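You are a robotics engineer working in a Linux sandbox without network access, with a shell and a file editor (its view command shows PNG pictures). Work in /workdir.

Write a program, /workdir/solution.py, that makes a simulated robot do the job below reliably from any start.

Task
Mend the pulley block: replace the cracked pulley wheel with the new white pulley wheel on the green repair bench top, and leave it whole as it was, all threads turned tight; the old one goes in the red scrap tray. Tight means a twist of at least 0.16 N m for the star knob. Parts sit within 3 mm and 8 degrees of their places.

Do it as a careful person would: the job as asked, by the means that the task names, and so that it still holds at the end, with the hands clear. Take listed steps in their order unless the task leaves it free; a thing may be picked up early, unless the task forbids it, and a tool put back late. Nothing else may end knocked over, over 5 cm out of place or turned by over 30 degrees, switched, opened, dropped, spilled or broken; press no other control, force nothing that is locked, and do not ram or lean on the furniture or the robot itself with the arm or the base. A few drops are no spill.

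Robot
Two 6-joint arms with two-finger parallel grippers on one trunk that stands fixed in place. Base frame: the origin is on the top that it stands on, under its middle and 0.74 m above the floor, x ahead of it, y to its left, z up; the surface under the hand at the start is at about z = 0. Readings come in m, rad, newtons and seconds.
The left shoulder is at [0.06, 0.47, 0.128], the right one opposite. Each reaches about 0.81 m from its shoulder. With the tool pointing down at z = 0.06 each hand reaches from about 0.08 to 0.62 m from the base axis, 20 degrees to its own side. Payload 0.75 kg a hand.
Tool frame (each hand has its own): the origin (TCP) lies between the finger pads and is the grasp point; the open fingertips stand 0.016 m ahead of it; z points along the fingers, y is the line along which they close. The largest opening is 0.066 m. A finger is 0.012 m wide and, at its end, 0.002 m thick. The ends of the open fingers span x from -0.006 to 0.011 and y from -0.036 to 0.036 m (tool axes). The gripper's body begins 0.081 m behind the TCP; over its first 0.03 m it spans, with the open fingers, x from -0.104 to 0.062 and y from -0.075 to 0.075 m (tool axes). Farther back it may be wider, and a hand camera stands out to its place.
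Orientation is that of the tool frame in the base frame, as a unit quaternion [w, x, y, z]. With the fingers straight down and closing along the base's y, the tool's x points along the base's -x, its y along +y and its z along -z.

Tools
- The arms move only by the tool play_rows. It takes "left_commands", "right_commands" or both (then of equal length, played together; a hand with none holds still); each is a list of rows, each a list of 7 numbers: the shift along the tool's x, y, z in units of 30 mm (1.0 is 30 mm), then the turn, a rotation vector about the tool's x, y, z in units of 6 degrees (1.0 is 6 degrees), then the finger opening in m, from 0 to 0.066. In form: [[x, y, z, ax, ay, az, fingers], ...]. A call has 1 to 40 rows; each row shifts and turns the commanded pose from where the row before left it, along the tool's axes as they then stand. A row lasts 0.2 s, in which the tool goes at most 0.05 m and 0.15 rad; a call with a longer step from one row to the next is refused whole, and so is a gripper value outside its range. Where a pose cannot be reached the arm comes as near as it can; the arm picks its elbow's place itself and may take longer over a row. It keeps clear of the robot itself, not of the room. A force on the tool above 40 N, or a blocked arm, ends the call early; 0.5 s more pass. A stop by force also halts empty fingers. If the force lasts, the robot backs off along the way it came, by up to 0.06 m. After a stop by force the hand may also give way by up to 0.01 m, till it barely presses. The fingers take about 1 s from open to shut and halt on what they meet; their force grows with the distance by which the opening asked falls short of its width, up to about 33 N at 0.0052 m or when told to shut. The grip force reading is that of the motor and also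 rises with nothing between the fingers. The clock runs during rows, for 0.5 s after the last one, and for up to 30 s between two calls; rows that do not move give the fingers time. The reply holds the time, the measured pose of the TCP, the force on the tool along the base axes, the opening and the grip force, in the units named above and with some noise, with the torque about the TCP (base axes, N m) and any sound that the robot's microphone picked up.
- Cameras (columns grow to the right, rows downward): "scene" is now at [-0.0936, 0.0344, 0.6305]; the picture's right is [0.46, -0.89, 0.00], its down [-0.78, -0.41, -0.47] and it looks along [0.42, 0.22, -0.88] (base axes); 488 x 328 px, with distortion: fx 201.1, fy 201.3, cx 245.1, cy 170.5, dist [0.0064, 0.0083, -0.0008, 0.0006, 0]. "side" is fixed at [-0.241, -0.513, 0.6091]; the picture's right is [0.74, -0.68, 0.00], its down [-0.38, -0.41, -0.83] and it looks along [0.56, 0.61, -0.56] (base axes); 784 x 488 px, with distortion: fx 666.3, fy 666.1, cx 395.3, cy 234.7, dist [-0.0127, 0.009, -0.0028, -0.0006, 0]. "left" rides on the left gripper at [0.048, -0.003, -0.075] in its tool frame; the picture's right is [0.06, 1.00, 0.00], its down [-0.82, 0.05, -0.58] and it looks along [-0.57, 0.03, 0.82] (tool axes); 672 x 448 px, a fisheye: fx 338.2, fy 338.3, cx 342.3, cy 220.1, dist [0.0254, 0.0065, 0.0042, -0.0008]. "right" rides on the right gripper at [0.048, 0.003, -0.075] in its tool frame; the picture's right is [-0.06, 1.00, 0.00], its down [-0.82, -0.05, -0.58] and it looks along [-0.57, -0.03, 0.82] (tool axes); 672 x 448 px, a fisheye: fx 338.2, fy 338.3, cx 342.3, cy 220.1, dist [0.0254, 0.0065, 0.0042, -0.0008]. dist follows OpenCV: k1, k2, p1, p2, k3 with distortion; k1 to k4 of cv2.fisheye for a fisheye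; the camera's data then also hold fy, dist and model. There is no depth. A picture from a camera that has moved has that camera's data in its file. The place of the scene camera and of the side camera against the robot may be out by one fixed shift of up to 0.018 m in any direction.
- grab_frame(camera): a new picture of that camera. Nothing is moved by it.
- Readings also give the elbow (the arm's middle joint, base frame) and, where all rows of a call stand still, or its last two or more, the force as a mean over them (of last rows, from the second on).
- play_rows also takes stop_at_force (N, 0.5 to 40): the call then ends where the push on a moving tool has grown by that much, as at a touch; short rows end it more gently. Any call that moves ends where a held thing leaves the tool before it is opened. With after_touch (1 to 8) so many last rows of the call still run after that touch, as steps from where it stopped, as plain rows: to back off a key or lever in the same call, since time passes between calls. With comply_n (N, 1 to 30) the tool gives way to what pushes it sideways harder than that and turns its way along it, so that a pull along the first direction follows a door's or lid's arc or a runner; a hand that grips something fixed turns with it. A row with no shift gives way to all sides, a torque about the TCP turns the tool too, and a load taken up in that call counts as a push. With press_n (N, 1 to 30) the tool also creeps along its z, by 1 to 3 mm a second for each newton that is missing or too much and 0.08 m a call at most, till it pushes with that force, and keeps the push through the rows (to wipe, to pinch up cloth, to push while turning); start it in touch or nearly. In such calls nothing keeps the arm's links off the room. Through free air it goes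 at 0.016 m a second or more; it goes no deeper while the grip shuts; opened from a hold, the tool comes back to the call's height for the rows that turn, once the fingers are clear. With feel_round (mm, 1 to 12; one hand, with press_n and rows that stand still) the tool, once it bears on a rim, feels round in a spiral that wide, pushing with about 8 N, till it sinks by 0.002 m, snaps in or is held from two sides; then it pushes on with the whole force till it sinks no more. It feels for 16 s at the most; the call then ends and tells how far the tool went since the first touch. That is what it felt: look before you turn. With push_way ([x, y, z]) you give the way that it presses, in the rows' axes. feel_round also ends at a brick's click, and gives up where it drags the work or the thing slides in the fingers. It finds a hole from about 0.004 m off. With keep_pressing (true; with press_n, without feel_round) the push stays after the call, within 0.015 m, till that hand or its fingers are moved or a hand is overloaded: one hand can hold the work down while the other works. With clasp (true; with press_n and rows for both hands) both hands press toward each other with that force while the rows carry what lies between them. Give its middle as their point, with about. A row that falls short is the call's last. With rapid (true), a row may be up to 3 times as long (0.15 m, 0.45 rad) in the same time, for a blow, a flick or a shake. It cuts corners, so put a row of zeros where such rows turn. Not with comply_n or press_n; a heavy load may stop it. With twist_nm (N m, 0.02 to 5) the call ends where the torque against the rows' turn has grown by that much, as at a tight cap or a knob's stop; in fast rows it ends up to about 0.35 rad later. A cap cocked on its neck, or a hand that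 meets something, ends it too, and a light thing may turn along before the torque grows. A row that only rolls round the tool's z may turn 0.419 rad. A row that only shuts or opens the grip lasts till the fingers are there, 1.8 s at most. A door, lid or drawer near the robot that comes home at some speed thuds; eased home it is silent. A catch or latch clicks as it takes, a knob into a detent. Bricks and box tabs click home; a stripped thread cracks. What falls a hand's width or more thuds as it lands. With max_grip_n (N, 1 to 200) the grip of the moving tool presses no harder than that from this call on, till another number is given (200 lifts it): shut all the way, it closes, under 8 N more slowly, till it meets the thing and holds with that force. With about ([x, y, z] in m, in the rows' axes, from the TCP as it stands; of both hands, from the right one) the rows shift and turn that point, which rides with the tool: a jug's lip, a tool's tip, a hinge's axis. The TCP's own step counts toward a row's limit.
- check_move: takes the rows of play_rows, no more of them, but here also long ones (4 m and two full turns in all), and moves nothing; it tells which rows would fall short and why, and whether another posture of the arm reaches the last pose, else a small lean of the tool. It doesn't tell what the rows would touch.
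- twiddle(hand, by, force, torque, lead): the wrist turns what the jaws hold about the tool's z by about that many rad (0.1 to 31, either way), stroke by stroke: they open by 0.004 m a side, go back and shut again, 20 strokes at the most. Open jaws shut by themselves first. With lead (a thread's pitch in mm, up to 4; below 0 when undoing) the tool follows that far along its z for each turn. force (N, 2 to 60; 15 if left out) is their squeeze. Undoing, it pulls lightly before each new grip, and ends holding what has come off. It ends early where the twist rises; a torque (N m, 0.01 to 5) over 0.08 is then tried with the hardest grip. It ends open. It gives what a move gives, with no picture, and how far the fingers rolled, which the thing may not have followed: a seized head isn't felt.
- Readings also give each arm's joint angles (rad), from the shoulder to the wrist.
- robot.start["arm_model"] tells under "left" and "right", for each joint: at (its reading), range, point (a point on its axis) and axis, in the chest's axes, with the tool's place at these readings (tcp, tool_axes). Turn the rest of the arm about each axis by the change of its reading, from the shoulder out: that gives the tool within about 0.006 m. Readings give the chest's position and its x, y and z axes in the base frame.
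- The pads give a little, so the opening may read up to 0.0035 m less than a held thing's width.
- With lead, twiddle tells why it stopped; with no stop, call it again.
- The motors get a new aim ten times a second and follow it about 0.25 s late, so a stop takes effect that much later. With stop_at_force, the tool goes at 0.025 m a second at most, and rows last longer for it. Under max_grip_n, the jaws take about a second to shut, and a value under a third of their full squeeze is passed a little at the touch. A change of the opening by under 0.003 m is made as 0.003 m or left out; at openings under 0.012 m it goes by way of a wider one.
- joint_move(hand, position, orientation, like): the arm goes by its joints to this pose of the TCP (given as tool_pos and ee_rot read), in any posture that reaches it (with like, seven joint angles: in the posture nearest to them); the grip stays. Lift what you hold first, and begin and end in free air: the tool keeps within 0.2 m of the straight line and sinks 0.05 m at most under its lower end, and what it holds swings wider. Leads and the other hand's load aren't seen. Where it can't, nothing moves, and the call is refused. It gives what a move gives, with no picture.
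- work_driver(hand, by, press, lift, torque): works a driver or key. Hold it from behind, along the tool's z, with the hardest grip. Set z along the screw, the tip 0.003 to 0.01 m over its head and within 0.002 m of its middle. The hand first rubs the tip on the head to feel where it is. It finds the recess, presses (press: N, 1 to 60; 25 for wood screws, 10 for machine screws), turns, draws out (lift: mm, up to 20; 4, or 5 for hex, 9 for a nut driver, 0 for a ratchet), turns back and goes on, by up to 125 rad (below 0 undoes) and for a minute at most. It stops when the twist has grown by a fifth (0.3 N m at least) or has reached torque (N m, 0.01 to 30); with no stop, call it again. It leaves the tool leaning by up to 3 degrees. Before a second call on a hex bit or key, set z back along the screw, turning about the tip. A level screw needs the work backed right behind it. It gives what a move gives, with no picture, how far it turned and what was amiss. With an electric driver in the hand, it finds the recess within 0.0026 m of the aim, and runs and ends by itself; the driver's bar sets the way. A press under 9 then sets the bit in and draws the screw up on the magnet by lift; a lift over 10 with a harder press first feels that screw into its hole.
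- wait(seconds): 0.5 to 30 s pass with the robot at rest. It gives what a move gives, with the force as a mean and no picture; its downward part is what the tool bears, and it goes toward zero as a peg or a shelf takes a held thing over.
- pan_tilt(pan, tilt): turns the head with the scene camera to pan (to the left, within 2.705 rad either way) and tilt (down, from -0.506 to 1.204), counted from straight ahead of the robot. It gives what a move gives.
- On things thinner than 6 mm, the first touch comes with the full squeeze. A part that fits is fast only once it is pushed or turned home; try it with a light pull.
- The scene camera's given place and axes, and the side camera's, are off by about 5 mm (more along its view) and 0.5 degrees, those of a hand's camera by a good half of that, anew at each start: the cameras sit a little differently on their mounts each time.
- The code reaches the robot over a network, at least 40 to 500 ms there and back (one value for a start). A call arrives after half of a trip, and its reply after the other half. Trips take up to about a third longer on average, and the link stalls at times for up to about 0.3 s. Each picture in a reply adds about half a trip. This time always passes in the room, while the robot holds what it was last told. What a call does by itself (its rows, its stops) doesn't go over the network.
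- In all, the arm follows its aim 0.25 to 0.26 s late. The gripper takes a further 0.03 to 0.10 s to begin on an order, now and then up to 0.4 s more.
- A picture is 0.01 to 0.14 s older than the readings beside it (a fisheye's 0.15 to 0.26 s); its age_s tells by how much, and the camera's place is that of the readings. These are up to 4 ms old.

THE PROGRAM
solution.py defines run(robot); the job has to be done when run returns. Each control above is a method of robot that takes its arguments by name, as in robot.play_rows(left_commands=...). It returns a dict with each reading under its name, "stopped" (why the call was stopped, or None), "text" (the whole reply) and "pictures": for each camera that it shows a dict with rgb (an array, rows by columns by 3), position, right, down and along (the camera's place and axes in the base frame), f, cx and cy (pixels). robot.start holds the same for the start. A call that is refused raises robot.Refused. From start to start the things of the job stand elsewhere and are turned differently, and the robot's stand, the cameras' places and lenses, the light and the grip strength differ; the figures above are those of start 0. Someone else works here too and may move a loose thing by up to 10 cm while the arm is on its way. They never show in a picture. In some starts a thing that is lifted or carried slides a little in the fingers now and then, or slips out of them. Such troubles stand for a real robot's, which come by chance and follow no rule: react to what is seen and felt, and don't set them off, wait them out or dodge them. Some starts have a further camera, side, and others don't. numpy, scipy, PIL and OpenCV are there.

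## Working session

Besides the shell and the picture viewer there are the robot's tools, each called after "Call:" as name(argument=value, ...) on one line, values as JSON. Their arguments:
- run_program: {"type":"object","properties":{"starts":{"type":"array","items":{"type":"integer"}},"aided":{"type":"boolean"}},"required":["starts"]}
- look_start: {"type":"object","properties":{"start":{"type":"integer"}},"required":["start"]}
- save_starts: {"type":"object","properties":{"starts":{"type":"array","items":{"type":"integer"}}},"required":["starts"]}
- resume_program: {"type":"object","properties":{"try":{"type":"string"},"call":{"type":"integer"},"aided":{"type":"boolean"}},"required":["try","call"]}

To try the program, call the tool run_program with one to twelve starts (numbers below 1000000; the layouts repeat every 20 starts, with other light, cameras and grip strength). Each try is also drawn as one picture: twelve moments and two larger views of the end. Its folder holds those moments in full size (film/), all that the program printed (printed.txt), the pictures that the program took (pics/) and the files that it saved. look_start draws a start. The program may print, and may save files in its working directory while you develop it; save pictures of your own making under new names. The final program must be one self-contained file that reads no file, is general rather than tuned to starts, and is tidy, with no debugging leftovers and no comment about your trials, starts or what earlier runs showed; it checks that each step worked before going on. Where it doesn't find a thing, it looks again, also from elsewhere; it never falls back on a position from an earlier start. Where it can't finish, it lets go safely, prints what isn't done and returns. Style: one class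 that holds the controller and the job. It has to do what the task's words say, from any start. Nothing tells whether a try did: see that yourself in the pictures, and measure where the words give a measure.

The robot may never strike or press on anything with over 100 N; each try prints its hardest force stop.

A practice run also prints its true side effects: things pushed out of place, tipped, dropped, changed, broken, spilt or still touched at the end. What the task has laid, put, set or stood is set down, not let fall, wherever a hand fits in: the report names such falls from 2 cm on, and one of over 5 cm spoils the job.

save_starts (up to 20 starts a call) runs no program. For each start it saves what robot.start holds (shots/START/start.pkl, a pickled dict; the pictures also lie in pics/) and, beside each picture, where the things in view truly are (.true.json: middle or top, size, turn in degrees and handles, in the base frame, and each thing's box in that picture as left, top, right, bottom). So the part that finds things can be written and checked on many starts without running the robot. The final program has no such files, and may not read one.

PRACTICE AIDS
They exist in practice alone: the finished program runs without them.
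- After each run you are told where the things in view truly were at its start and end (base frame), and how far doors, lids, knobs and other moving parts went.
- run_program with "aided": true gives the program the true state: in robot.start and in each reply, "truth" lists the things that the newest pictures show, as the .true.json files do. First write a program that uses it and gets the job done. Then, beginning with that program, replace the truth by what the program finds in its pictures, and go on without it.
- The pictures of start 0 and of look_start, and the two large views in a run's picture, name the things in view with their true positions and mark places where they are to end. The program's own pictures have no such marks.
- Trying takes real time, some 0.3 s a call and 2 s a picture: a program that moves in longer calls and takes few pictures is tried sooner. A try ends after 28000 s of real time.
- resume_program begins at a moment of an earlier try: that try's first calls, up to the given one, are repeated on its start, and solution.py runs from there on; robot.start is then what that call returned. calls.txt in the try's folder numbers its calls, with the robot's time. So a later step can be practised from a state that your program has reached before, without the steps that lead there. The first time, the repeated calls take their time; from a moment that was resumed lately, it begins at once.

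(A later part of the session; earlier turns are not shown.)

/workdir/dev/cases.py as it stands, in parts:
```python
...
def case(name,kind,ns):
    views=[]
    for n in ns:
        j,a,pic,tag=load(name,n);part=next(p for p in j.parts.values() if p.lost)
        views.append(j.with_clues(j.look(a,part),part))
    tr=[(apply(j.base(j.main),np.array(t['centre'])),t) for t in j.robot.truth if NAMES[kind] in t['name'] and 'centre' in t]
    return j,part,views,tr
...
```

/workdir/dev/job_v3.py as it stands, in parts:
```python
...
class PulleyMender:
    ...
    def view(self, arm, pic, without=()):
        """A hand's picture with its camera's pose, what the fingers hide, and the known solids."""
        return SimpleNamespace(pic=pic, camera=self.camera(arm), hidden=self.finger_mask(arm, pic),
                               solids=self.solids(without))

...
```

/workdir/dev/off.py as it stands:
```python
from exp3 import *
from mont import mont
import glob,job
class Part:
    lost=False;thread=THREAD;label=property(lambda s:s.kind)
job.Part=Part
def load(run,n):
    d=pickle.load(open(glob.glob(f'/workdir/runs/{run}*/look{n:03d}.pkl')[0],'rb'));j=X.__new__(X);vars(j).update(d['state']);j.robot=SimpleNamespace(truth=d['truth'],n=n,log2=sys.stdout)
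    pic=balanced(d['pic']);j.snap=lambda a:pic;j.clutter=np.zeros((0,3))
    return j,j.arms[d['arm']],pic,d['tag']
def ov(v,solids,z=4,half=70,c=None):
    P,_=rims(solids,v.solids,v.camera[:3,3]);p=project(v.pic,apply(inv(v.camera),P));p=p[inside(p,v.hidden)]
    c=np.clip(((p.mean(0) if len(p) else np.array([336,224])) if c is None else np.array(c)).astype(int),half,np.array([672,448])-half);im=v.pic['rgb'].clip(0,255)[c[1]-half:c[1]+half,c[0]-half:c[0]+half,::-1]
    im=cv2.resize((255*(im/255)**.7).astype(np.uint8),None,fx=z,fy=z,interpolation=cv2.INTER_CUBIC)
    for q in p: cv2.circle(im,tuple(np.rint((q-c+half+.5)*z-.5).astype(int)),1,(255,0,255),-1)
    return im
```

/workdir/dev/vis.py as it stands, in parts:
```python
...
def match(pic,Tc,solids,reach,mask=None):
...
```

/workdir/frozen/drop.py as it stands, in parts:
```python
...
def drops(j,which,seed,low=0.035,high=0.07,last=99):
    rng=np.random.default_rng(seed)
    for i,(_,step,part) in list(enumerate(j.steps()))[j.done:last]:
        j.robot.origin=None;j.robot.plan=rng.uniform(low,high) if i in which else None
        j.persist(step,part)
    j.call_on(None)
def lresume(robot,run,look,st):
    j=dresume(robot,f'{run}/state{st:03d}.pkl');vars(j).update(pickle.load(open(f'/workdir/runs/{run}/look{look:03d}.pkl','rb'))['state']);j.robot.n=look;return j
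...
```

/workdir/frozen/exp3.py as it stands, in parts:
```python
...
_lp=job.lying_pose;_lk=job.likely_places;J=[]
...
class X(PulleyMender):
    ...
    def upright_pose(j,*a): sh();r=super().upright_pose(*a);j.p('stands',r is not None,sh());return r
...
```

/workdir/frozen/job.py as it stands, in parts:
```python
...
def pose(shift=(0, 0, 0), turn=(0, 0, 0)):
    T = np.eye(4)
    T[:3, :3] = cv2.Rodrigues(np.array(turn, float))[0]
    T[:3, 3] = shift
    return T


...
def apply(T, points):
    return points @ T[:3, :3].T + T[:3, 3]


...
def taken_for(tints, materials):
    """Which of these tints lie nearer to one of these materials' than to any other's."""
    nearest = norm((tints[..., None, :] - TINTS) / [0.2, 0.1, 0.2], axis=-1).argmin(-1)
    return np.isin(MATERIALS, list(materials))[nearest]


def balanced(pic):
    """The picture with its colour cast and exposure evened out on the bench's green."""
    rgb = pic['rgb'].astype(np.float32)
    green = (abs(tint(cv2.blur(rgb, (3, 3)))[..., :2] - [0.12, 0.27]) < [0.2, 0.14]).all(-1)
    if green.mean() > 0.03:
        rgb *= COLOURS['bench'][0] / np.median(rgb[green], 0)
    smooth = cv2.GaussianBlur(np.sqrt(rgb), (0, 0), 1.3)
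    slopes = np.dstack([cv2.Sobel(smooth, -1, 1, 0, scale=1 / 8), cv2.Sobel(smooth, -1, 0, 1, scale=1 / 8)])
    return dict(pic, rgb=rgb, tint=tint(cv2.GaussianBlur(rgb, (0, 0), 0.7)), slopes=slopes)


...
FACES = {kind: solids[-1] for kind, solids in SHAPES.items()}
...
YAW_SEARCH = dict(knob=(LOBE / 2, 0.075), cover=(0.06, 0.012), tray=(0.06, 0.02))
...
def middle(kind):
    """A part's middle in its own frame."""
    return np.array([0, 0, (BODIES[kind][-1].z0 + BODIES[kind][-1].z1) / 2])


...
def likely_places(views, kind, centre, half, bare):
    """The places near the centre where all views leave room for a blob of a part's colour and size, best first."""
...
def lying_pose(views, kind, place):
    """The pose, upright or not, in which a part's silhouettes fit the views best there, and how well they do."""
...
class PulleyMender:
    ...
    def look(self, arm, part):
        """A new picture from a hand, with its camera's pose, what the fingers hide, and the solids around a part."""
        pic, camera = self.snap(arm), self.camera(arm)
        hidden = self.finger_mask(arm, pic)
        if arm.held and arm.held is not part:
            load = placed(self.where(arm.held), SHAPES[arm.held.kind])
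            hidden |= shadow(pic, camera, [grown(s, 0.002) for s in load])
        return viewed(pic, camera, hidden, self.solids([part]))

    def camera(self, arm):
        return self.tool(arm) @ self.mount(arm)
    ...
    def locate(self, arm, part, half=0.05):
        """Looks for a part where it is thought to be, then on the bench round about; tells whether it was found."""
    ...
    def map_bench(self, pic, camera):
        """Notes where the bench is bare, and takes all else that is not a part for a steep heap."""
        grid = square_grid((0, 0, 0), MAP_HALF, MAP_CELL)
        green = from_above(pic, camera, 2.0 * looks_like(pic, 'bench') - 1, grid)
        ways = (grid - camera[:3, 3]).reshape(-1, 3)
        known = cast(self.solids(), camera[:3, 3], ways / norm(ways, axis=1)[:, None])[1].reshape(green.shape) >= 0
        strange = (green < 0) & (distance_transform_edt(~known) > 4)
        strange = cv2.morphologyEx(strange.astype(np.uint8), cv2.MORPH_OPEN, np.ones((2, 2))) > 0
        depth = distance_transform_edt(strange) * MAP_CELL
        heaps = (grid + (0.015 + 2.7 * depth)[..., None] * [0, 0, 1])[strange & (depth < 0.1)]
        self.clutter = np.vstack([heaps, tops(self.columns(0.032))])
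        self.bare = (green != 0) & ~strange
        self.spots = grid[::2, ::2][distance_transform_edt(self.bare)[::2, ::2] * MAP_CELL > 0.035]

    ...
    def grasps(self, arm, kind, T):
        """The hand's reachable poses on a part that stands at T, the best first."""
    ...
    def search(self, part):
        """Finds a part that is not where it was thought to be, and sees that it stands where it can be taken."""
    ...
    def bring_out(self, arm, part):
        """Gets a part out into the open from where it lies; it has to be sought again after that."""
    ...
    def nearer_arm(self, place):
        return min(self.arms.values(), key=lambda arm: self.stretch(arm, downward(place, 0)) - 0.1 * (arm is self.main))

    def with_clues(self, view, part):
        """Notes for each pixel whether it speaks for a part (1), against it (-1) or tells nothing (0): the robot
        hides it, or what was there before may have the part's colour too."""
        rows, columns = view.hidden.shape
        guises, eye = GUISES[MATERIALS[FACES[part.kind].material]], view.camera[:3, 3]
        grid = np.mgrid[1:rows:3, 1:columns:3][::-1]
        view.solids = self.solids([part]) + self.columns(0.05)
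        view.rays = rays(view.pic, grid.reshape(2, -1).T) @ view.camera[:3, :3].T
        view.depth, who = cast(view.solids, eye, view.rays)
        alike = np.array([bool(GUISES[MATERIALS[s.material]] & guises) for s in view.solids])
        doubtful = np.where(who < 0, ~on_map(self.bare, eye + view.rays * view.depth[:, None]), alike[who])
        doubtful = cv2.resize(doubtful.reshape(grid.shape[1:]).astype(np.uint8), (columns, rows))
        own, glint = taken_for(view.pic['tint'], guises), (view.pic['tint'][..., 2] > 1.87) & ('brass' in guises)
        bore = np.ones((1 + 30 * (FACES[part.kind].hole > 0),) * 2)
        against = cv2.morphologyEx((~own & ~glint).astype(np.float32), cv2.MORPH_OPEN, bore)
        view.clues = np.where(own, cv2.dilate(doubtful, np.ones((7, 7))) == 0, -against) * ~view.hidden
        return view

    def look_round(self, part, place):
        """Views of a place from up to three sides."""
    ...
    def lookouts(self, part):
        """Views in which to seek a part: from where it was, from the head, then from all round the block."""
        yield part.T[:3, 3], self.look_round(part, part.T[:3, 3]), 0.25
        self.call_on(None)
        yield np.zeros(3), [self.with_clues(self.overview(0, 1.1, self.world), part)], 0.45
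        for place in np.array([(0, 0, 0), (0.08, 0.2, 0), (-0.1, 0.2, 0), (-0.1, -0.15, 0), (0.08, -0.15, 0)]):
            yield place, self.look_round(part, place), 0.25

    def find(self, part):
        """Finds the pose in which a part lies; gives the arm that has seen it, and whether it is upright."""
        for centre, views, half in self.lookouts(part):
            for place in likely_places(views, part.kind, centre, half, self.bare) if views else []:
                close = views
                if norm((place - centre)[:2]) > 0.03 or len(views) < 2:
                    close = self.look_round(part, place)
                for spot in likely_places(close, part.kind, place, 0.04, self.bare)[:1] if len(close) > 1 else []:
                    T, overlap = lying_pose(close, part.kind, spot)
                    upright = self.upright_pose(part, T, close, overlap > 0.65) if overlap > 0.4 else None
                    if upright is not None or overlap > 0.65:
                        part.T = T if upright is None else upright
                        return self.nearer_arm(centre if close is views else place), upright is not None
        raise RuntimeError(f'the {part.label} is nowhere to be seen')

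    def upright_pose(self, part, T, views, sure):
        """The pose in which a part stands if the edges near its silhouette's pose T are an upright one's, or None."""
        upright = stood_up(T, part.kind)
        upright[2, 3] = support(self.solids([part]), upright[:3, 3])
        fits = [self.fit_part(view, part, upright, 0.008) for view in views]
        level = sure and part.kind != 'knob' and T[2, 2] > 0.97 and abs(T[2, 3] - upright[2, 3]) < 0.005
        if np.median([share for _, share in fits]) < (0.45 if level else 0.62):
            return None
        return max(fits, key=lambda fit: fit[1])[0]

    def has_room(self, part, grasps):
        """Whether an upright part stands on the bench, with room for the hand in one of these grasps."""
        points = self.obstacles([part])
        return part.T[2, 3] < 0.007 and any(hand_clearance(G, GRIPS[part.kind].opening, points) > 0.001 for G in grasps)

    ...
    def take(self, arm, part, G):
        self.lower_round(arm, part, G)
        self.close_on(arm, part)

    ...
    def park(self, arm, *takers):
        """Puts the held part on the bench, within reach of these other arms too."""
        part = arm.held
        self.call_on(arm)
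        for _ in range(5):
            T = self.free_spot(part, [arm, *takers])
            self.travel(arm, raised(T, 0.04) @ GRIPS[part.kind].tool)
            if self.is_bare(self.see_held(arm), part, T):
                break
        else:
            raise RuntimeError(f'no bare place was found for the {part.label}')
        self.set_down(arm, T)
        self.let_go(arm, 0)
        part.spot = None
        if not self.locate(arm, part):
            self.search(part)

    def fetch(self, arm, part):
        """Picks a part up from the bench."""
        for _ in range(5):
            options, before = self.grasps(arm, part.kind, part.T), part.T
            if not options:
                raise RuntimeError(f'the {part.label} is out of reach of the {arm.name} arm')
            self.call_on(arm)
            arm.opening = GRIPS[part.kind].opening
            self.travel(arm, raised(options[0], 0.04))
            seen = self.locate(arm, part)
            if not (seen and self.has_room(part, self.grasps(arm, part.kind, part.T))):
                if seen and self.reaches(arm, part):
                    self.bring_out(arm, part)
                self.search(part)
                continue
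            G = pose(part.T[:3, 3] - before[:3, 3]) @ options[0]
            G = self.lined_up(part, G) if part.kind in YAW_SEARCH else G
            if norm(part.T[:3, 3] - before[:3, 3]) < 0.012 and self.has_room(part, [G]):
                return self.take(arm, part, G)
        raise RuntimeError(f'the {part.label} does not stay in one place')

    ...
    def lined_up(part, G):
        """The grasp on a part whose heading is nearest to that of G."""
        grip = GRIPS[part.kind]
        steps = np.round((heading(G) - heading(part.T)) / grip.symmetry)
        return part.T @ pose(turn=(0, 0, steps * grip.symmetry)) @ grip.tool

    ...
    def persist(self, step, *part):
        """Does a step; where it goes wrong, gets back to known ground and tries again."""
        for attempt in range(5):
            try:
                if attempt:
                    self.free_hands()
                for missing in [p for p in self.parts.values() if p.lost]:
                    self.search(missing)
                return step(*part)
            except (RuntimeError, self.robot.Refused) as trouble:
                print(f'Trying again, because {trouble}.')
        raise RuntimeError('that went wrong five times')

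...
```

View /workdir/view/a.png

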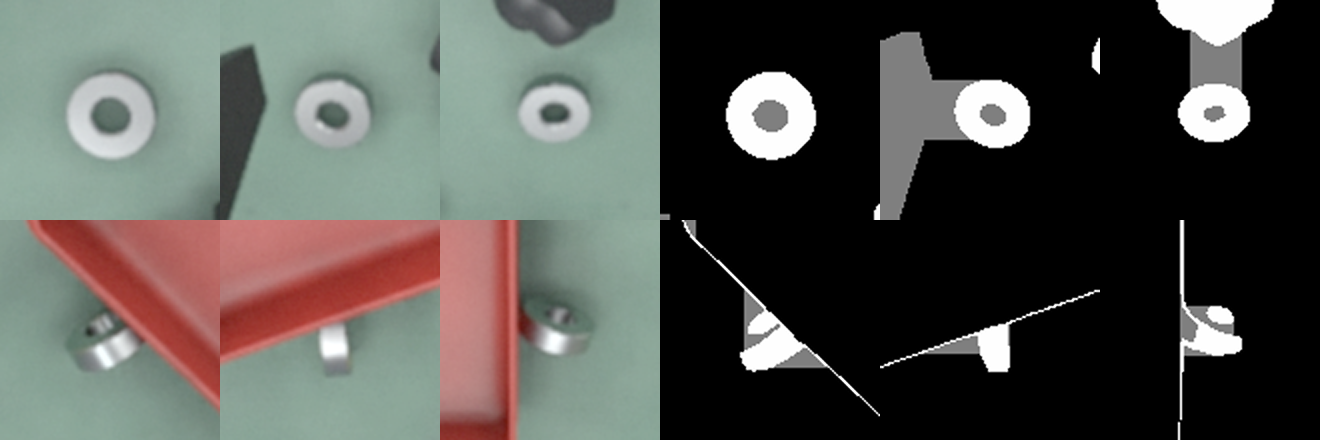

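```bash
cd /workdir && cat dev/t_ly.py; python - <<'E'
import re
s=open('job.py').read()
s=s.replace("""                for spot in likely_places(close, part.kind, place, 0.04, self.bare)[:1] if len(close) > 1 else []:""","""                for spot in likely_places(close, part.kind, place, 0.04, self.bare) if len(close) > 1 else []:""")
old=s[s.index("            seen = self.locate(arm, part)\n            if not (seen and"):s.index("        raise RuntimeError(f'the {part.label} does not stay in one place')")]
new='''            if not self.locate(arm, part):
                self.search(part)
                continue
            G = pose(part.T[:3, 3] - before[:3, 3]) @ options[0]
            G = self.lined_up(part, G) if part.kind in YAW_SEARCH else G
            if norm(part.T[:3, 3] - before[:3, 3]) < 0.012 and self.has_room(part, [G]):
                return self.take(arm, part, G)
            options = self.grasps(arm, part.kind, part.T)
            if options and not self.has_room(part, options):
                self.bring_out(arm, part)
                self.search(part)
'''
s=s.replace(old,new)
open('job.py','w').write(s)
E
cd dev; (time python t_ly.py 028_start99 washer) 2>&1 | cut -c1-200 | head -24
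```

```text
"""every search of a run: first views -> rank of the true place; close views -> fit"""
from cases import *
from exp3 import _lk,_lp
rows=[]
for d in sorted(glob.glob(f'/workdir/runs/{sys.argv[1]}*')):
    name=os.path.basename(d);looks=sorted(int(f.split('look')[-1][:-4]) for f in glob.glob(d+'/look*.pkl'));L=open(d+'/log.txt').read().split('\n');fresh=False
    for i,l in enumerate(L):
        if ' LOST ' in l or 'tipped' in l or 'dragged' in l: fresh=True
        m=re.match(r'\s*(\d+) places (\d)',l)
        if not m or not fresh: continue
        fresh=False;ns=[n for n in looks if n<=int(m[1])][-int(m[2]):]
        j=load(name,ns[-1])[0];kind=next(p.kind for p in j.parts.values() if p.lost)
        if len(sys.argv)>2 and kind not in sys.argv[2]: continue
        j,part,views,tr=case(name,kind,ns)
        known=[apply(p.T,np.array([0,0,FACES[p.kind].z1/2])) for p in j.parts.values() if p.kind==kind and not p.lost]
        tr=[x for x in tr if all(norm(x[0]-k)>0.015 for k in known+[np.array([0,-.043,.024]),np.array([0,.043,.024])])]
        P=_lk(views,kind,part.T[:3,3],0.25,j.bare)
        if not tr: print(name,ns[-1],kind,'no truth',np.round(np.array(P)*1e3).tolist());continue
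        c,t=tr[0];rank=[k for k,p in enumerate(P) if norm((p-c)[:2])<0.02+0.4*FACES[kind].a]
        out=f'{name[-2:]} {ns[-1]} {kind} truth {np.round(c*1e3)} {t["tilt"]} rank {rank} of {len(P)}'
        for k,p in enumerate(P):
            T,o=_lp(views,kind,p);out+=f" | {o:.2f}"+(f"@{np.round(apply(T,middle(kind))*1e3)}" if o>0.45 and k not in rank[:1] else "")
            if k in rank[:1]:
                sh();st=PulleyMender.upright_pose(j,part,T,views,o>0.65) is not None;out+=f' tilt {np.degrees(np.arccos(T[2,2])):.0f} z {1e3*stood_up(T,kind)[2,3]:.0f} {st} {sh()}'
        print(out,flush=True)
99 139 washer truth [-114. -160.   14.] 90 rank [0] of 3 | 0.34 tilt 90 z 9 False [0.38, 0.43, 0.37] | 0.23 | 0.30

real	0m1.630s
user	0m1.632s
sys	0m0.183s
```

```bash
cd /workdir/dev && cat > t_all.py <<'E'
"""all close searches of drop runs: overlap at true and at false places"""
from cases import *
from exp3 import _lk,_lp
kinds=sys.argv[1];seen=set();T_,F_=[],[]
for d in sorted(sum((glob.glob(f'/workdir/runs/{r}*') for r in sys.argv[2:]),[])):
    name=os.path.basename(d);looks=sorted(int(f.split('look')[-1][:-4]) for f in glob.glob(d+'/look*.pkl'))
    for l in open(d+'/log.txt'):
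        m=re.match(r'\s*(\d+) LYING (\w+) views (\d) overlap (\S+) middle \[(.*?)\]',l)
        if not m or m[2] not in kinds or int(m[1])>999: continue
        mid=np.array(m[5].split(),float)*1e-3;key=(name,m[2],m[3],*np.round(mid[:2]/0.03))
        if key in seen: continue
        seen.add(key);ns=[n for n in looks if n<=int(m[1])][-int(m[3]):];kind=m[2]
        try: j,part,views,tr=case(name,kind,ns)
        except Exception as e: print(name,ns,'skip',repr(e)[:50]);continue
        out=[]
        for p in _lk(views,kind,mid,0.04,j.bare):
            T,o=_lp(views,kind,p);c=apply(T,middle(kind));hit=[t for x,t in tr if norm((x-c)[:2])<0.018]
            up=o>0.4 and PulleyMender.upright_pose(j,part,T,views,o>0.65) is not None
            out.append(f"{'TRUE '+str(hit[0]['tilt']) if hit else 'false'} {o:.2f} t{np.degrees(np.arccos(T[2,2])):.0f}{' UP' if up else ''}");(T_ if hit else F_).append(round(o,2))
        print(name[:3],name[-2:],ns[-1],kind,len(views),' | '.join(out),flush=True)
print('true',sorted(T_));print('false',sorted(F_)[-25:])
E
(time python t_all.py washer,spacer 025 026 027 028) 2>&1 | sed 's/np.float64//g' | cut -c1-420
```

```text
025 73 143 washer 3 TRUE 54 0.64 t90 | false 0.00 t0 | false 0.00 t0
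025 73 150 washer 3 false 0.35 t90
025 73 187 washer 3 
025 73 204 washer 3 TRUE 0 0.78 t0 UP
025 74 175 washer 3 TRUE 180 0.53 t0 UP | TRUE 180 0.43 t0
025 74 191 washer 3 false 0.81 t0 UP
025 74 360 spacer 3 
025 74 372 spacer 3 TRUE 0 0.64 t0 UP
025 74 439 washer 3 TRUE 0 0.82 t0 UP
025 75 329 washer 3 TRUE 0 0.78 t0 UP | false 0.00 t0 | false 0.00 t0
025 75 349 washer 3 TRUE 0 0.77 t0 UP
025 75 528 spacer 3 
025 75 534 spacer 3 TRUE 0 0.63 t0 UP
025 75 540 spacer 3 TRUE 0 0.58 t0 UP
025 75 561 spacer 3 
025 75 567 spacer 3 
025 75 593 spacer 3 
025 75 623 spacer 2 TRUE 0 0.49 t90
025 75 649 spacer 3 
025 75 667 spacer 3 
025 75 679 spacer 3 
025 75 788 spacer 2 
025 75 832 spacer 3 
025 75 909 spacer 3 TRUE 0 0.63 t0 UP
025 75 949 spacer 3 
025 76 169 washer 3 TRUE 0 0.78 t0 UP | false 0.00 t0
025 76 199 washer 3 TRUE 0 0.81 t0 UP
025 76 301 spacer 3 TRUE 0 0.52 t0 UP
025 76 308 spacer 3 
025 76 315 spacer 3 
025 76 330 spacer 3 
025 76 348 spacer 3 
025 76 355 spacer 3 
025 76 368 spacer 3 TRUE 0 0.52 t0 UP
025 76 392 spacer 3 
025 76 418 spacer 3 
025 76 896 spacer 3 
025 77 134 washer 3 TRUE 0 0.78 t0 UP
025 78 126 washer 3 TRUE 0 0.81 t0 UP
025 78 188 spacer 3 TRUE 0 0.73 t0
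025 78 194 spacer 3 
025 78 200 spacer 3 
025 78 221 spacer 3 
025 78 240 spacer 3 
025 78 253 spacer 3 
025 78 283 spacer 3 
025 78 316 spacer 3 
025 78 334 spacer 2 
025 78 359 spacer 3 
025 78 393 spacer 3 
025 78 475 spacer 3 
025 78 493 spacer 2 
025 78 555 spacer 3 
025 78 586 spacer 3 
025 78 659 spacer 2 
025 78 714 spacer 3 
025 78 820 spacer 2 
025 79 278 washer 3 TRUE 0 0.71 t21 | false 0.00 t0 | false 0.01 t90
025 79 488 washer 3 TRUE 0 0.81 t0 UP
025 79 535 washer 3 TRUE 0 0.77 t0 UP
025 80 312 spacer 3 
025 80 312 spacer 3 
025 80 377 washer 3 TRUE 0 0.77 t0 UP
025 80 416 washer 3 TRUE 0 0.78 t0 UP | false 0.33 t90
027 81 160 washer 3 TRUE 0 0.79 t0 UP
027 81 199 washer 3 TRUE 180 0.79 t0 UP
027 81 275 spacer 3 TRUE 0 0.55 t0 UP
027 82 227 washer 3 TRUE 0 0.82 t0 UP
027 82 246 washer 3 TRUE 0 0.80 t0 UP
027 82 292 spacer 3 TRUE 180 0.49 t0 UP
027 82 541 washer 3 TRUE 0 0.79 t0 UP
027 83 239 spacer 3 TRUE 180 0.67 t0 UP
027 83 316 washer 3 TRUE 0 0.79 t0 UP
027 84 165 washer 3 TRUE 0 0.82 t0 UP
027 87 160 washer 2 false 0.28 t79 | false 0.39 t0 | false 0.31 t0
027 87 166 washer 3 TRUE 0 0.77 t0 UP
027 87 378 washer 3 TRUE 0 0.79 t0 UP
027 87 448 washer 3 TRUE 0 0.78 t0 UP
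027 87 469 washer 3 TRUE 0 0.80 t0 UP
027 88 328 spacer 3 TRUE 0 0.55 t0 UP
027 88 391 washer 3 TRUE 0 0.77 t0 UP
027 88 429 washer 3 TRUE 0 0.79 t0 UP
027 89 108 washer 3 TRUE 0 0.77 t0 UP
027 90 161 washer 3 TRUE 0 0.82 t0 UP | false 0.38 t0
027 90 427 washer 3 
028 00 124 washer 3 TRUE 180 0.82 t0 UP
028 00 291 spacer 3 TRUE 0 0.35 t0
028 00 406 washer 3 TRUE 0 0.80 t0 UP
028 91 266 spacer 3 TRUE 0 0.59 t0 UP
028 91 327 washer 3 TRUE 0 0.80 t0 UP
028 91 370 washer 3 TRUE 0 0.81 t0 UP
028 92 222 spacer 3 TRUE 0 0.56 t0 UP
028 92 450 washer 3 TRUE 0 0.77 t0 UP
028 93 523 washer 3 false 0.56 t0 | TRUE 0 0.72 t0 UP
028 93 569 washer 3 false 0.45 t0 | false 0.42 t0
028 93 716 washer 3 false 0.31 t0 | false 0.31 t90 | false 0.42 t90
028 93 857 washer 3 false 0.35 t90 | false 0.43 t90 | false 0.32 t90
028 94 192 washer 3 TRUE 0 0.80 t0 UP
028 94 247 spacer 3 TRUE 0 0.55 t0 UP
028 94 357 spacer 3 TRUE 0 0.59 t0 UP
028 96 210 washer 2 TRUE 0 0.69 t0 UP
028 96 230 washer 3 TRUE 0 0.78 t0 UP
028 96 476 spacer 3 TRUE 0 0.56 t0 UP
028 96 557 washer 2 TRUE 180 0.72 t0 UP
028 96 609 washer 3 TRUE 0 0.80 t0 UP
028 97 230 spacer 2 TRUE 0 0.41 t0 UP
028 97 327 washer 3 TRUE 180 0.79 t0 UP
028 98 128 washer 3 TRUE 180 0.79 t0 UP
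028 98 145 washer 3 TRUE 180 0.81 t0 UP
028 98 211 spacer 3 false 0.70 t0 UP
028 98 383 washer 3 TRUE 0 0.83 t0 UP
028 99 143 washer 2 TRUE 90 0.41 t0
028 99 177 washer 3 TRUE 90 0.47 t90
028 99 188 washer 3 false 0.51 t0 | false 0.42 t90
028 99 206 washer 2 TRUE 90 0.40 t90
028 99 289 washer 3 false 0.38 t90 | false 0.36 t90 | false 0.38 t90
028 99 338 washer 3 false 0.48 t90 | false 0.34 t90 | false 0.20 t90
028 99 501 washer 3 false 0.39 t90 | false 0.37 t90
true [(0.35), (0.4), (0.41), (0.41), (0.43), (0.47), (0.49), (0.49), (0.52), (0.52), (0.53), (0.55), (0.55), (0.55), (0.56), (0.56), (0.58), (0.59), (0.59), (0.63), (0.63), (0.64), (0.64), (0.67), (0.69), (0.71), (0.72), (0.72), (0.73), (0.77), (0.77), (0.77), (0.77), (0.77), (0.77), (0.77), (0.78), (0.78), (0.78), (0.78), (0.78), (0.78), (0.78), (0.79), (0.79), (0.79), (0.79), (0.79), (0.79), (0.79), (0.79), (0.8), 
false [(0.31), (0.31), (0.31), (0.32), (0.33), (0.34), (0.35), (0.35), (0.36), (0.37), (0.38), (0.38), (0.38), (0.39), (0.39), (0.42), (0.42), (0.42), (0.43), (0.45), (0.48), (0.51), (0.56), (0.7), (0.81)]

real	1m21.830s
user	1m18.354s
sys	0m3.637s
```

```bash
cd /workdir/dev && cat > t_e.py <<'E'
from cases import *
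from exp3 import _lk,_lp
for name,ns,c in (('028_start99',[381,383,385],(-115,-160,14)),('028_start99',[173,175,177],(-115,-160,14)),('025_start73',None,None),('028_start99',[184,186,188],(215,-120,10))):
    if ns is None:
        ns=[n for n in sorted(int(f[-7:-4]) for f in glob.glob(f'/workdir/runs/{name}/look*.pkl')) if n<=143][-3:]
    try: j,part,views,tr=case(name,'washer',ns)
    except Exception as e: print(e);continue
    c=np.array(c)*1e-3 if c else min(tr,key=lambda x:-x[1]['tilt']%180)[0]
    base=[v.clues.copy() for v in views]
    for mode in ('none','open3','open4','dark','both'):
        for v,b in zip(views,base):
            v.clues=b.copy();own=(b>0).astype(np.uint8)
            if mode in('open3','open4','both'):
                k=4 if mode=='open4' else 3;v.clues[(own>0)&(cv2.morphologyEx(own,cv2.MORPH_OPEN,np.ones((k,k)))==0)]=0
            if mode in('dark','both'):
                L=v.pic['tint'][...,2];m=cv2.medianBlur((L*100).astype(np.uint8),61)/100
                v.clues[(v.clues<0)&(abs(L-m)>0.04)&taken_for(v.pic['tint'],['bench'])]=0
        out=[]
        for p in _lk(views,'washer',c,0.04,j.bare):
            T,o=_lp(views,'washer',p);out.append(f"{o:.2f} t{np.degrees(np.arccos(T[2,2])):.0f} {np.round(apply(T,middle('washer'))*1e3)} az {np.degrees(np.arctan2(T[1,2],T[0,2])):.0f}")
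        print(name,ns[-1],mode,out)
E
python t_e.py
```

```text
028_start99 385 none ['0.49 t90 [-116. -161.   16.] az -32']
028_start99 385 open3 ['0.57 t90 [-116. -161.   14.] az 169']
028_start99 385 open4 ['0.56 t90 [-117. -160.   14.] az 159']
028_start99 385 dark ['0.55 t90 [-117. -160.   14.] az 158']
028_start99 385 both ['0.62 t90 [-117. -160.   14.] az 158']
028_start99 177 none ['0.46 t90 [-117. -162.   14.] az -28']
028_start99 177 open3 ['0.52 t90 [-118. -162.   16.] az 154']
028_start99 177 open4 ['0.46 t90 [-118. -163.   18.] az 150']
028_start99 177 dark ['0.53 t90 [-117. -160.   14.] az 158']
028_start99 177 both ['0.61 t90 [-117. -160.   14.] az 158']
025_start73 143 none []
025_start73 143 open3 []
025_start73 143 open4 []
025_start73 143 dark []
025_start73 143 both []
028_start99 188 none ['0.32 t0 [ 216. -125.    4.] az 0', '0.24 t0 [215. -99.   4.] az 0']
028_start99 188 open3 ['0.32 t0 [ 216. -125.    4.] az 0', '0.24 t0 [215. -99.   4.] az 0']
028_start99 188 open4 ['0.31 t0 [ 220. -130.    4.] az 0', '0.25 t90 [ 211. -103.   13.] az -178']
028_start99 188 dark ['0.32 t0 [ 216. -125.    4.] az 0', '0.24 t0 [215. -99.   4.] az 0']
028_start99 188 both ['0.32 t0 [ 216. -125.    4.] az 0', '0.24 t0 [215. -99.   4.] az 0']
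```

```bash
cd /workdir && python - <<'E'
s=open('job.py').read()
old=s[s.index("        bore = np.ones((1 + 30 * (FACES"):s.index("        return view\n\n    def look_round")]
new='''        against = opened(~own & ~glint, 31 if FACES[part.kind].hole else 1)
        telling = opened(own, 3 if view.pic['model'] == 'fisheye' else 1) & (cv2.dilate(doubtful, np.ones((7, 7))) == 0)
        view.clues = (1.0 * telling - against) * ~view.hidden
'''
s=s.replace(old,new)
s=s.replace('''def balanced(pic):''','''def opened(mask, size):
    """A mask without what is narrower than this."""
    return cv2.morphologyEx(mask.astype(np.uint8), cv2.MORPH_OPEN, np.ones((size, size))) > 0


def balanced(pic):''')
s=s.replace('''        strange = (green < 0) & (distance_transform_edt(~known) > 4)
        strange = cv2.morphologyEx(strange.astype(np.uint8), cv2.MORPH_OPEN, np.ones((2, 2))) > 0
''','''        strange = opened((green < 0) & (distance_transform_edt(~known) > 4), 2)
''')
s=s.replace('''                    upright = self.upright_pose(part, T, close, overlap > 0.65) if overlap > 0.4 else None
                    if upright is not None or overlap > 0.65:
''','''                    # A shiny ring on its edge mirrors the bench, and so shows less of itself.
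                    sure = overlap > (0.5 if part.kind in ('washer', 'spacer') and T[2, 2] < 0.7 else 0.65)
                    upright = self.upright_pose(part, T, close, sure) if overlap > 0.4 else None
                    if upright is not None or sure:
''')
open('job.py','w').write(s)
E
awk 'length>120' job.py; cd dev; (time python t_all.py washer,spacer,knob,cover,wheel,cracked 027 028) 2>&1 | sed 's/np.float64//g' | cut -c1-620 | grep -vE 'TRUE (0|180) 0.[6-9]. t0 UP$'; grep -nE 'DROP|CHECK|SEARCH' /workdir/runs/028_start99/log.txt | head -12 | cut -c1-100; grep -nE 'DROP|CHECK|SEARCH' /workdir/runs/028_start95/log.txt | head -14| cut -c1-100
```

```text
027 81 98 knob 3 TRUE 180 0.85 t180
027 81 114 knob 3 TRUE 60 0.83 t61
027 81 238 cover 3 TRUE 4 0.91 t0 UP
027 81 275 spacer 3 TRUE 0 0.52 t0 UP
027 82 145 knob 3 TRUE 90 0.83 t90
027 82 162 knob 3 TRUE 60 0.84 t61
027 82 292 spacer 3 TRUE 180 0.49 t0 UP
027 82 384 wheel 3 false 0.93 t0 UP
027 82 446 cover 3 TRUE 0 0.93 t0 UP | false 0.85 t0 UP
027 84 97 knob 3 TRUE 60 0.85 t61
027 85 66 knob 3 TRUE 90 0.86 t90
027 86 158 cover 3 false 0.52 t0
027 86 183 cover 3 false 0.49 t0 UP
027 86 248 cracked 3 false 0.84 t31
027 86 258 cracked 3 false 0.92 t0 UP
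027 86 268 cracked 3 false 0.92 t0 UP
027 87 63 knob 3 TRUE 90 0.78 t90
027 87 79 knob 3 TRUE 60 0.84 t61
027 87 160 washer 2 false 0.28 t79 | false 0.39 t0 | false 0.31 t0
027 88 64 knob 2 TRUE 180 0.80 t180
027 88 83 knob 3 TRUE 90 0.85 t90
027 88 328 spacer 3 TRUE 0 0.53 t0 UP
027 89 160 cover 3 TRUE 3 0.91 t0 | TRUE 3 0.95 t3
027 89 320 cover 3 TRUE 0 0.94 t0 UP | false 0.84 t0 UP
027 90 161 washer 3 TRUE 0 0.82 t0 UP | false 0.38 t0
027 90 427 washer 3 
028 00 291 spacer 3 TRUE 0 0.31 t0
028 91 135 cover 3 TRUE 0 0.94 t0 UP | TRUE 0 0.96 t4 UP
028 91 266 spacer 3 TRUE 0 0.58 t0 UP
028 92 186 cover 3 TRUE 0 0.95 t0 UP | TRUE 0 0.94 t4 UP
028 92 222 spacer 3 TRUE 0 0.54 t0 UP
028 92 260 cracked 3 TRUE 90 0.90 t90
028 92 607 knob 3 TRUE 90 0.81 t90
028 92 623 knob 3 TRUE 90 0.84 t90
028 93 66 knob 3 TRUE 139 0.79 t0
028 93 82 knob 3 TRUE 180 0.83 t180
028 93 173 knob 3 TRUE 60 0.80 t61
028 93 190 knob 3 TRUE 90 0.84 t90
028 93 243 knob 3 TRUE 90 0.81 t90
028 93 263 knob 3 TRUE 60 0.87 t61
028 93 486 cover 3 TRUE 0 0.95 t0 UP | TRUE 0 0.95 t1 UP
028 93 569 washer 3 false 0.45 t0 | false 0.42 t0
028 93 716 washer 3 false 0.31 t0 | false 0.31 t90 | false 0.42 t90
028 93 857 washer 3 false 0.35 t90 | false 0.43 t90 | false 0.32 t90
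028 94 63 knob 3 TRUE 90 0.80 t90
028 94 247 spacer 3 TRUE 0 0.54 t0 UP
028 94 357 spacer 3 TRUE 0 0.58 t0 UP
028 94 463 knob 3 TRUE 60 0.83 t61
028 95 164 cover 3 TRUE 11 0.94 t13
028 95 184 cover 3 TRUE 17 0.91 t0 UP
028 95 194 cover 3 TRUE 16 0.92 t0 | false 0.85 t0 UP
028 95 217 cover 3 TRUE 15 0.92 t0 UP
028 96 112 knob 2 TRUE 60 0.81 t61
028 96 130 knob 3 TRUE 90 0.81 t90
028 96 148 knob 3 TRUE 90 0.81 t90
028 96 316 cover 3 TRUE 0 0.94 t0 UP | false 0.81 t25
028 96 476 spacer 3 TRUE 0 0.55 t0 UP
028 96 515 cover 3 TRUE 0 0.94 t0 UP | false 0.89 t6
028 97 230 spacer 2 TRUE 0 0.40 t0
028 97 277 cover 3 TRUE 0 0.93 t0 UP | false 0.82 t0
028 98 211 spacer 3 false 0.70 t0 UP
028 98 280 wheel 3 false 0.92 t0 UP
028 99 93 knob 3 TRUE 0 0.86 t0 UP | false 0.47 t90
028 99 143 washer 2 TRUE 90 0.43 t0
028 99 177 washer 3 TRUE 90 0.54 t90
028 99 188 washer 3 false 0.51 t0 | false 0.42 t90
028 99 206 washer 2 TRUE 90 0.44 t90
028 99 289 washer 3 false 0.38 t90 | false 0.36 t90 | false 0.38 t90
028 99 338 washer 3 false 0.48 t90 | false 0.34 t90 | false 0.20 t90
028 99 501 washer 3 false 0.39 t90 | false 0.37 t90
true [(0.31), (0.4), (0.43), (0.44), (0.49), (0.52), (0.53), (0.54), (0.54), (0.54), (0.55), (0.58), (0.58), (0.65), (0.69), (0.72), (0.72), (0.77), (0.77), (0.77), (0.77), (0.78), (0.78), (0.78), (0.79), (0.79), (0.79), (0.79), (0.79), (0.79), (0.79), (0.79), (0.79), (0.8), (0.8), (0.8), (0.8), (0.8), (0.8), (0.8), (0.8), (0.8), (0.8), (0.81), (0.81), (0.81), (0.81), (0.81), (0.81), (0.81), (0.81), (0.81), (0.81), (0.81), (0.82), (0.82), (0.82), (0.82), (0.82), (0.82), (0.82), (0.83), (0.83), (0.83), (0.83), (0.83), (0.83), (0.83), (0.83), (0.83), (0.83), (0.83), (0.83), (0.83), (0.83), (0.83), (0.84), (0.84), (
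false [(0.39), (0.39), (0.42), (0.42), (0.42), (0.43), (0.45), (0.47), (0.48), (0.49), (0.51), (0.52), (0.56), (0.7), (0.81), (0.82), (0.84), (0.84), (0.85), (0.85), (0.89), (0.92), (0.92), (0.92), (0.93)]

real	5m10.313s
user	4m51.053s
sys	0m11.543s
11:  25 CHECKPOINT 0 prepare [] clock 58.9 wall 93
28:  59 CHECKPOINT 1 lay_aside ['knob'] clock 155.4 wall 291
41:  83 DROP knob 85
44:  87 SEARCH knob
54:  106 CHECKPOINT 2 lay_aside ['knob'] clock 275.4 wall 517
60:  122 CHECKPOINT 3 lay_aside ['washer'] clock 298.6 wall 554
63:  129 DROP washer 52
66:  133 SEARCH washer
84:  231 SEARCH FAILED the washer is nowhere to be seen [([-114, -160, 14], 90), ([-25, 171, 5], 0)]
86:  233 SEARCH washer
105:  338 SEARCH FAILED the washer is nowhere to be seen [([-114, -160, 14], 90), ([-25, 171, 5], 0)
107:  340 SEARCH washer
11:  25 CHECKPOINT 0 prepare [] clock 61.3 wall 96
27:  57 CHECKPOINT 1 lay_aside ['knob'] clock 161.6 wall 292
40:  80 DROP knob 80
43:  84 SEARCH knob
51:  96 SEARCH FAILED the knob slipped out of the fingers [([-220, -100, 16], 0), ([-45, 13, 15], 0)
53:  99 SEARCH knob
63:  119 CHECKPOINT 2 lay_aside ['knob'] clock 313.9 wall 573
69:  134 CHECKPOINT 3 lay_aside ['washer'] clock 339.4 wall 614
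75:  148 CHECKPOINT 4 lay_aside ['washer'] clock 363.9 wall 653
78:  155 DROP cover 87
81:  158 SEARCH cover
130:  208 SEARCH FAILED the cover does not come to stand on the bench [([-42, 47, 9], 15)]
132:  211 SEARCH cover
161:  248 SEARCH cover
```

```bash
cd /workdir && sed -n 40,53p runs/028_start95/log.txt | cut -c1-190; sed -n 78,165p runs/028_start95/log.txt | cut -c1-190
```

```text
  80 DROP knob 80
  81 LOST knob [-55.34  23.95  79.31] stopped: the held thing left the tool (test)
  81 FREE HANDS
  84 SEARCH knob
  90 places 3 [[-51.0, 15.0, 16.0]]
  90 LYING knob views 3 overlap 0.86 middle [-47.81  14.89  21.  ] tilt 0 az 0 low 0.8 cpu 0.3 TRUTH [([-220, -100, 16], 0), ([-44, 16, 15], 0)]
  90 stands True [0.89, 0.92, 0.81]
  90 NO ROOM knob [-49.27  14.66  -0.02]
  90 stray room 7.7
  96 LOST knob [-48.56  14.83  39.68] stopped in row 6 (right hand): the held thing left the tool; the commanded pose is now the measured one
  96 picked stray, lean 17 tcp [-47.8   15.61  67.43] w 0.001 F [-0.3, -0.6, 0.0] q6 1.48
  96 SEARCH FAILED the knob slipped out of the fingers [([-220, -100, 16], 0), ([-45, 13, 15], 0)]
  96 FREE HANDS
  99 SEARCH knob
  155 DROP cover 87
  156 LOST cover [-69.04 -82.19  71.73] stopped: the held thing left the tool (test)
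  156 FREE HANDS
  158 SEARCH cover
  164 places 3 [[-48.0, -75.0, 22.0], [-48.0, 37.0, 4.0]]
  164 LYING cover views 3 overlap 0.94 middle [-48.79 -59.44  22.86] tilt 13 az 117 low 0.0 cpu 1.1 TRUTH [([-44, -59, 22], 11)]
  164 stands False [0.28, 0.52, 0.32]
  164 stray room -13.9
  165 drag move tcp [-52.82 -60.12  80.9 ] w 0.0 F [0.2, 0.9, 1.4] q6 -2.16
  166 drag move tcp [-52.94 -61.23  44.13] w 0.0 F [0.5, 0.1, 2.6] q6 -2.16
  167 drag move tcp [-42.77 -21.24  37.37] w 0.0 F [-3.0, -7.2, 0.0] q6 -2.15
  168 drag move tcp [-42.94 -21.23  80.9 ] w 0.0 F [0.5, 1.2, -3.5] q6 -2.15
  168 dragged [-38.04 -21.58  18.96]
  174 places 3 [[-52.0, -36.0, 10.0]]
  174 LYING cover views 3 overlap 0.89 middle [-48.29 -45.33  10.  ] tilt 0 az 0 low 6.0 cpu 1.1 TRUTH [([-43, -45, 10], 19)]
  174 stands False [0.41, 0.83, 0.59]
  174 stray room -16.1
  175 drag move tcp [-52.58 -45.09  68.87] w 0.0 F [0.2, 0.5, 2.8] q6 -1.89
  176 drag move tcp [-52.54 -45.06  32.05] w 0.0 F [0.4, -0.4, 4.2] q6 -1.89
  177 drag move tcp [-52.04  -2.96  30.66] w 0.0 F [-7.1, -10.2, 13.4] q6 -1.87
  178 drag move tcp [-42.11  -6.74  68.03] w 0.0 F [0.4, 0.8, -4.3] q6 -1.88
  178 dragged [-37.94  -6.69   6.  ]
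  184 places 3 [[-52.0, -7.0, 10.0]]
  184 LYING cover views 3 overlap 0.91 middle [-46.69  -4.44   7.  ] tilt 0 az 0 low 3.0 cpu 1.1 TRUTH [([-42, -3, 10], 17)]
  184 stands True [0.5, 0.81, 0.57]
  184 NO ROOM cover [-46.92  -4.28   1.56]
  184 stray room -8.1
  185 drag move tcp [-52.09  -4.13  63.24] w 0.0 F [0.5, 1.2, 2.8] q6 -1.86
  186 drag move tcp [-51.61  -2.3   31.  ] w 0.0 F [-1.6, -1.5, 13.0] q6 -1.86
  187 drag move tcp [-43.95 -35.31  29.47] w 0.0 F [0.9, 7.0, 5.4] q6 -1.91
  188 drag move tcp [-41.16 -41.76  63.97] w 0.0 F [0.0, 0.4, -3.2] q6 -1.92
  188 dragged [-36.57 -42.92   1.56]
  194 places 3 [[-51.0, -36.0, 10.0]]
  194 LYING cover views 3 overlap 0.92 middle [-46.82 -29.92   8.  ] tilt 0 az 0 low 4.0 cpu 1.0 TRUTH [([-41, -29, 9], 16)]
  194 stands True [0.52, 0.81, 0.34]
  194 NO ROOM cover [-46.68 -29.66   1.51]
  194 stray room -17.3
  195 drag move tcp [-44.13 -30.55  63.51] w 0.0 F [-0.3, 1.0, 3.2] q6 1.77
  196 drag move tcp [-42.26 -29.22  30.59] w 0.0003 F [-2.0, -1.3, 11.6] q6 1.76
  197 drag move tcp [-33.6   10.68  27.6 ] w 0.0 F [-3.4, -8.9, 12.3] q6 1.77
  198 drag move tcp [-32.6    7.49  62.91] w 0.0 F [0.9, -0.4, -3.2] q6 1.77
  198 dragged [-36.33   8.97   1.51]
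  204 places 3 [[-50.0, 2.0, 10.0]]
  204 LYING cover views 3 overlap 0.90 middle [-46.58   2.72   8.  ] tilt 0 az 0 low 4.0 cpu 1.1 TRUTH [([-42, 4, 9], 15)]
  204 stands True [0.53, 0.85, 0.5]
  204 NO ROOM cover [-46.51   2.68   2.17]
  204 stray room -10.5
  205 drag move tcp [-45.99   6.64  63.5 ] w 0.0005 F [0.0, -0.6, 2.3] q6 0.23
  206 drag move tcp [-45.24   7.26  30.47] w 0.0003 F [-0.2, 0.3, 11.3] q6 0.23
  207 drag move tcp [-44.87  50.94  30.16] w 0.0 F [-5.6, -10.5, 14.3] q6 0.23
  208 drag move tcp [-34.65  44.63  61.84] w 0.0005 F [-0.5, 0.2, -3.6] q6 0.23
  208 dragged [-36.16  41.32   2.17]
  208 SEARCH FAILED the cover does not come to stand on the bench [([-42, 47, 9], 15)]
  208 FREE HANDS
  211 SEARCH cover
  217 places 3 [[-50.0, 41.0, 10.0]]
  217 LYING cover views 3 overlap 0.92 middle [-46.41  45.82   8.  ] tilt 0 az 0 low 4.0 cpu 1.2 TRUTH [([-42, 47, 9], 15)]
  217 stands True [0.34, 0.82, 0.45]
  217 NO ROOM cover [-47.12  45.46   2.35]
  217 stray room -16.3
  218 drag move tcp [-43.63  45.73  63.3 ] w 0.0 F [0.5, 0.7, 2.4] q6 1.3
  219 drag move tcp [-43.86  45.41  25.27] w 0.0 F [-0.1, 0.5, 2.4] q6 1.29
  220 drag move tcp [-42.5   86.75  24.81] w 0.0 F [-5.3, -10.7, 7.8] q6 1.3
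  221 drag move tcp [-32.35  84.32  61.96] w 0.0 F [0.8, 3.1, -2.9] q6 1.29
  221 dragged [-36.77  84.1    2.35]
  227 places 3 [[-44.0, 98.0, 4.0]]
  227 LYING cover views 3 overlap 0.92 middle [-46.02  86.85   4.  ] tilt 0 az 0 low 0.0 cpu 1.0 TRUTH [([-41, 87, 5], 0)]
  227 stands True [0.85, 0.9, 0.74]
  227 NO ROOM cover [-45.9   86.29  -0.09]
  227 stray room -14.5
  228 drag move tcp [-51.02  87.09  61.69] w 0.0005 F [0.7, 1.4, 1.7] q6 -1.81
  229 drag move tcp [-50.75  87.3   24.96] w 0.0005 F [-0.1, 1.6, 7.7] q6 -1.81
  230 drag move tcp [-46.68 128.08  24.95] w 0.0 F [-3.8, -11.8, 6.0] q6 -1.81
  231 drag move tcp [-40.39 124.73  58.48] w 0.0 F [0.6, 1.5, -3.9] q6 -1.81
  231 dragged [-35.54 124.92  -0.09]
  238 places 3 [[-43.0, 125.0, 4.0]]
  238 LYING cover views 3 overlap 0.93 middle [-43.29 127.92   4.  ] tilt 0 az 0 low 0.0 cpu 1.1 TRUTH [([-38, 128, 5], 0)]
  238 stands True [0.64, 0.71, 0.81]
  238 FOUND cover  [-43.43 126.36  -0.24] [([-38, 128, 5], 0)]
  240 locate cover True [-43.35 127.82   0.68] change [ 0.08  1.46  0.92 -1.95] [0.88]
  244 gripped cover [ 5.5   0.   18.16] tcp [-44.33 122.41  18.84] w 0.0318 F [-1.2, 2.7, 0.8] q6 -0.46
  245 LOST cover [-55.48 111.42  56.57] stopped in row 5 (left hand): the held thing left the tool; the commanded pose is now the measured one
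  245 FREE HANDS
  248 SEARCH cover
  254 places 3 [[-48.0, 125.0, 4.0]]
  254 LYING cover views 3 overlap 0.94 middle [-49.23 128.42   4.  ] tilt 0 az 0 low 0.0 cpu 0.9 TRUTH [([-44, 128, 5], 0)]
  254 stands True [0.61, 0.7, 0.87]
  254 FOUND cover  [-49.55 126.71  -0.28] [([-44, 128, 5], 0)]
```

```bash
cd /workdir && python - <<'E'
s=open('job.py').read()
old=s[s.index("    def find(self, part):"):s.index("    def upright_pose(self")]
new='''    def find(self, part):
        """Finds the pose in which a part lies; gives the arm that has seen it, and whether it is upright.
        A shiny ring mirrors the bench, most of all on its edge, and so shows less of its silhouette."""
        shiny = part.kind in ('washer', 'spacer')
        for centre, views, half in self.lookouts(part):
            for place in likely_places(views, part.kind, centre, half, self.bare) if views else []:
                close = views
                if norm((place - centre)[:2]) > 0.03 or len(views) < 2:
                    close = self.look_round(part, place)
                for spot in likely_places(close, part.kind, place, 0.04, self.bare) if len(close) > 1 else []:
                    T, overlap = lying_pose(close, part.kind, spot)
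                    sure = overlap > (0.5 if shiny and T[2, 2] < 0.7 else 0.65)
                    upright = self.upright_pose(part, T, close, sure) if overlap > (0.25 if shiny else 0.5) else None
                    if upright is not None or sure:
                        part.T = T if upright is None else upright
                        return self.nearer_arm(centre if close is views else place), upright is not None
        raise RuntimeError(f'the {part.label} is nowhere to be seen')

'''
s=s.replace(old,new)
s=s.replace("        for attempt in range(5):\n            try:","        for attempt in range(6):\n            try:").replace("that went wrong five times","that went wrong six times")
open('job.py','w').write(s)
E
awk 'length>120' job.py; cp job.py dev/exp3.py dev/drop.py frozen/; ls runs/028_start99/state* runs/028_start95/state* runs/028_start93/state5*; ls runs/028_start99/look1[2-4]* runs/028_start95/look2[4-7]*; cat dev/dbg.py
cat > solution.py <<'E'
import sys; sys.path[:0]=['/workdir/frozen']
import job
sys.path[1:1]=['/workdir/dev']
from drop import *
@guarded
def run(robot):
    j=lresume(robot,'028_start99',139,122)
    drops(j,[],0,last=4)
E
```

```text
runs/028_start93/state509.pkl
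runs/028_start95/state025.pkl
runs/028_start95/state057.pkl
runs/028_start95/state119.pkl
runs/028_start95/state134.pkl
runs/028_start95/state148.pkl
runs/028_start99/state025.pkl
runs/028_start99/state059.pkl
runs/028_start99/state106.pkl
runs/028_start99/state122.pkl
runs/028_start95/look240.pkl
runs/028_start95/look250.pkl
runs/028_start95/look252.pkl
runs/028_start95/look254.pkl
runs/028_start95/look257.pkl
runs/028_start95/look260.pkl
runs/028_start95/look262.pkl
runs/028_start95/look264.pkl
runs/028_start95/look267.pkl
runs/028_start95/look270.pkl
runs/028_start95/look272.pkl
runs/028_start95/look274.pkl
runs/028_start95/look277.pkl
runs/028_start99/look122.pkl
runs/028_start99/look124.pkl
runs/028_start99/look135.pkl
runs/028_start99/look137.pkl
runs/028_start99/look139.pkl
runs/028_start99/look141.pkl
runs/028_start99/look143.pkl
runs/028_start99/look148.pkl
import sys,pickle,time,copy,numpy as np,cv2
sys.path[:0]=['/workdir','/workdir/dev']
from job import *
np.set_printoptions(precision=2,suppress=True,linewidth=200)
class Spy:
    """counts calls, keeps texts"""
    def __init__(s,robot,n=0): s.r=robot;s.n=n;s.start=robot.start;s.Refused=robot.Refused;s.truth=None;s.log=open('texts.txt','w');s.log2=open('log.txt','w');s.jl=open('joints.pkl','wb')
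    def __getattr__(s,k):
        f=getattr(s.r,k)
        def g(**a):
            r=f(**a);s.n+=1
            if 'truth' in r: s.truth=r['truth']
            t=[l for l in r['text'].split('\n') if not l.startswith(('left_','right_','chest','head','clock','taken','truth')) and 'joints allow' not in l]
            s.log.write(f"{s.n} {k} {({x:y for x,y in a.items() if 'commands' not in x})} t={r.get('clock')} stopped={r['stopped']} {t}\n");s.log.flush()
            return r
        return g
def state(j): return {k:v for k,v in vars(j).items() if k not in('robot',) and not callable(v)}
def draw(pic,Tc,solids,edges=None,z=2,box=None):
    im=cv2.resize(pic['rgb'][:,:,::-1],None,fx=z,fy=z,interpolation=cv2.INTER_CUBIC);o=Tc[:3,3]
    for s in solids:
        X,t=outline(s,o,0.001);dist=np.linalg.norm(X-o,axis=1);d,w=cast(solids,o,(X-o)/dist[:,None])
        for p in project(pic,apply(inv(Tc),X[d>dist-0.0005])): 
            u,v=np.rint((p+.5)*z-.5).astype(int)
            if 0<=u<im.shape[1] and 0<=v<im.shape[0]: im[v:v+1+(z>2),u:u+1+(z>2)]=(255,0,255)
    if edges is not None:
        for p in edges.pixels: cv2.circle(im,tuple(np.rint((p+.5)*z-.5).astype(int)),1,(0,255,255),-1)
    return im if box is None else im[box[1]*z:box[3]*z,box[0]*z:box[2]*z]
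```

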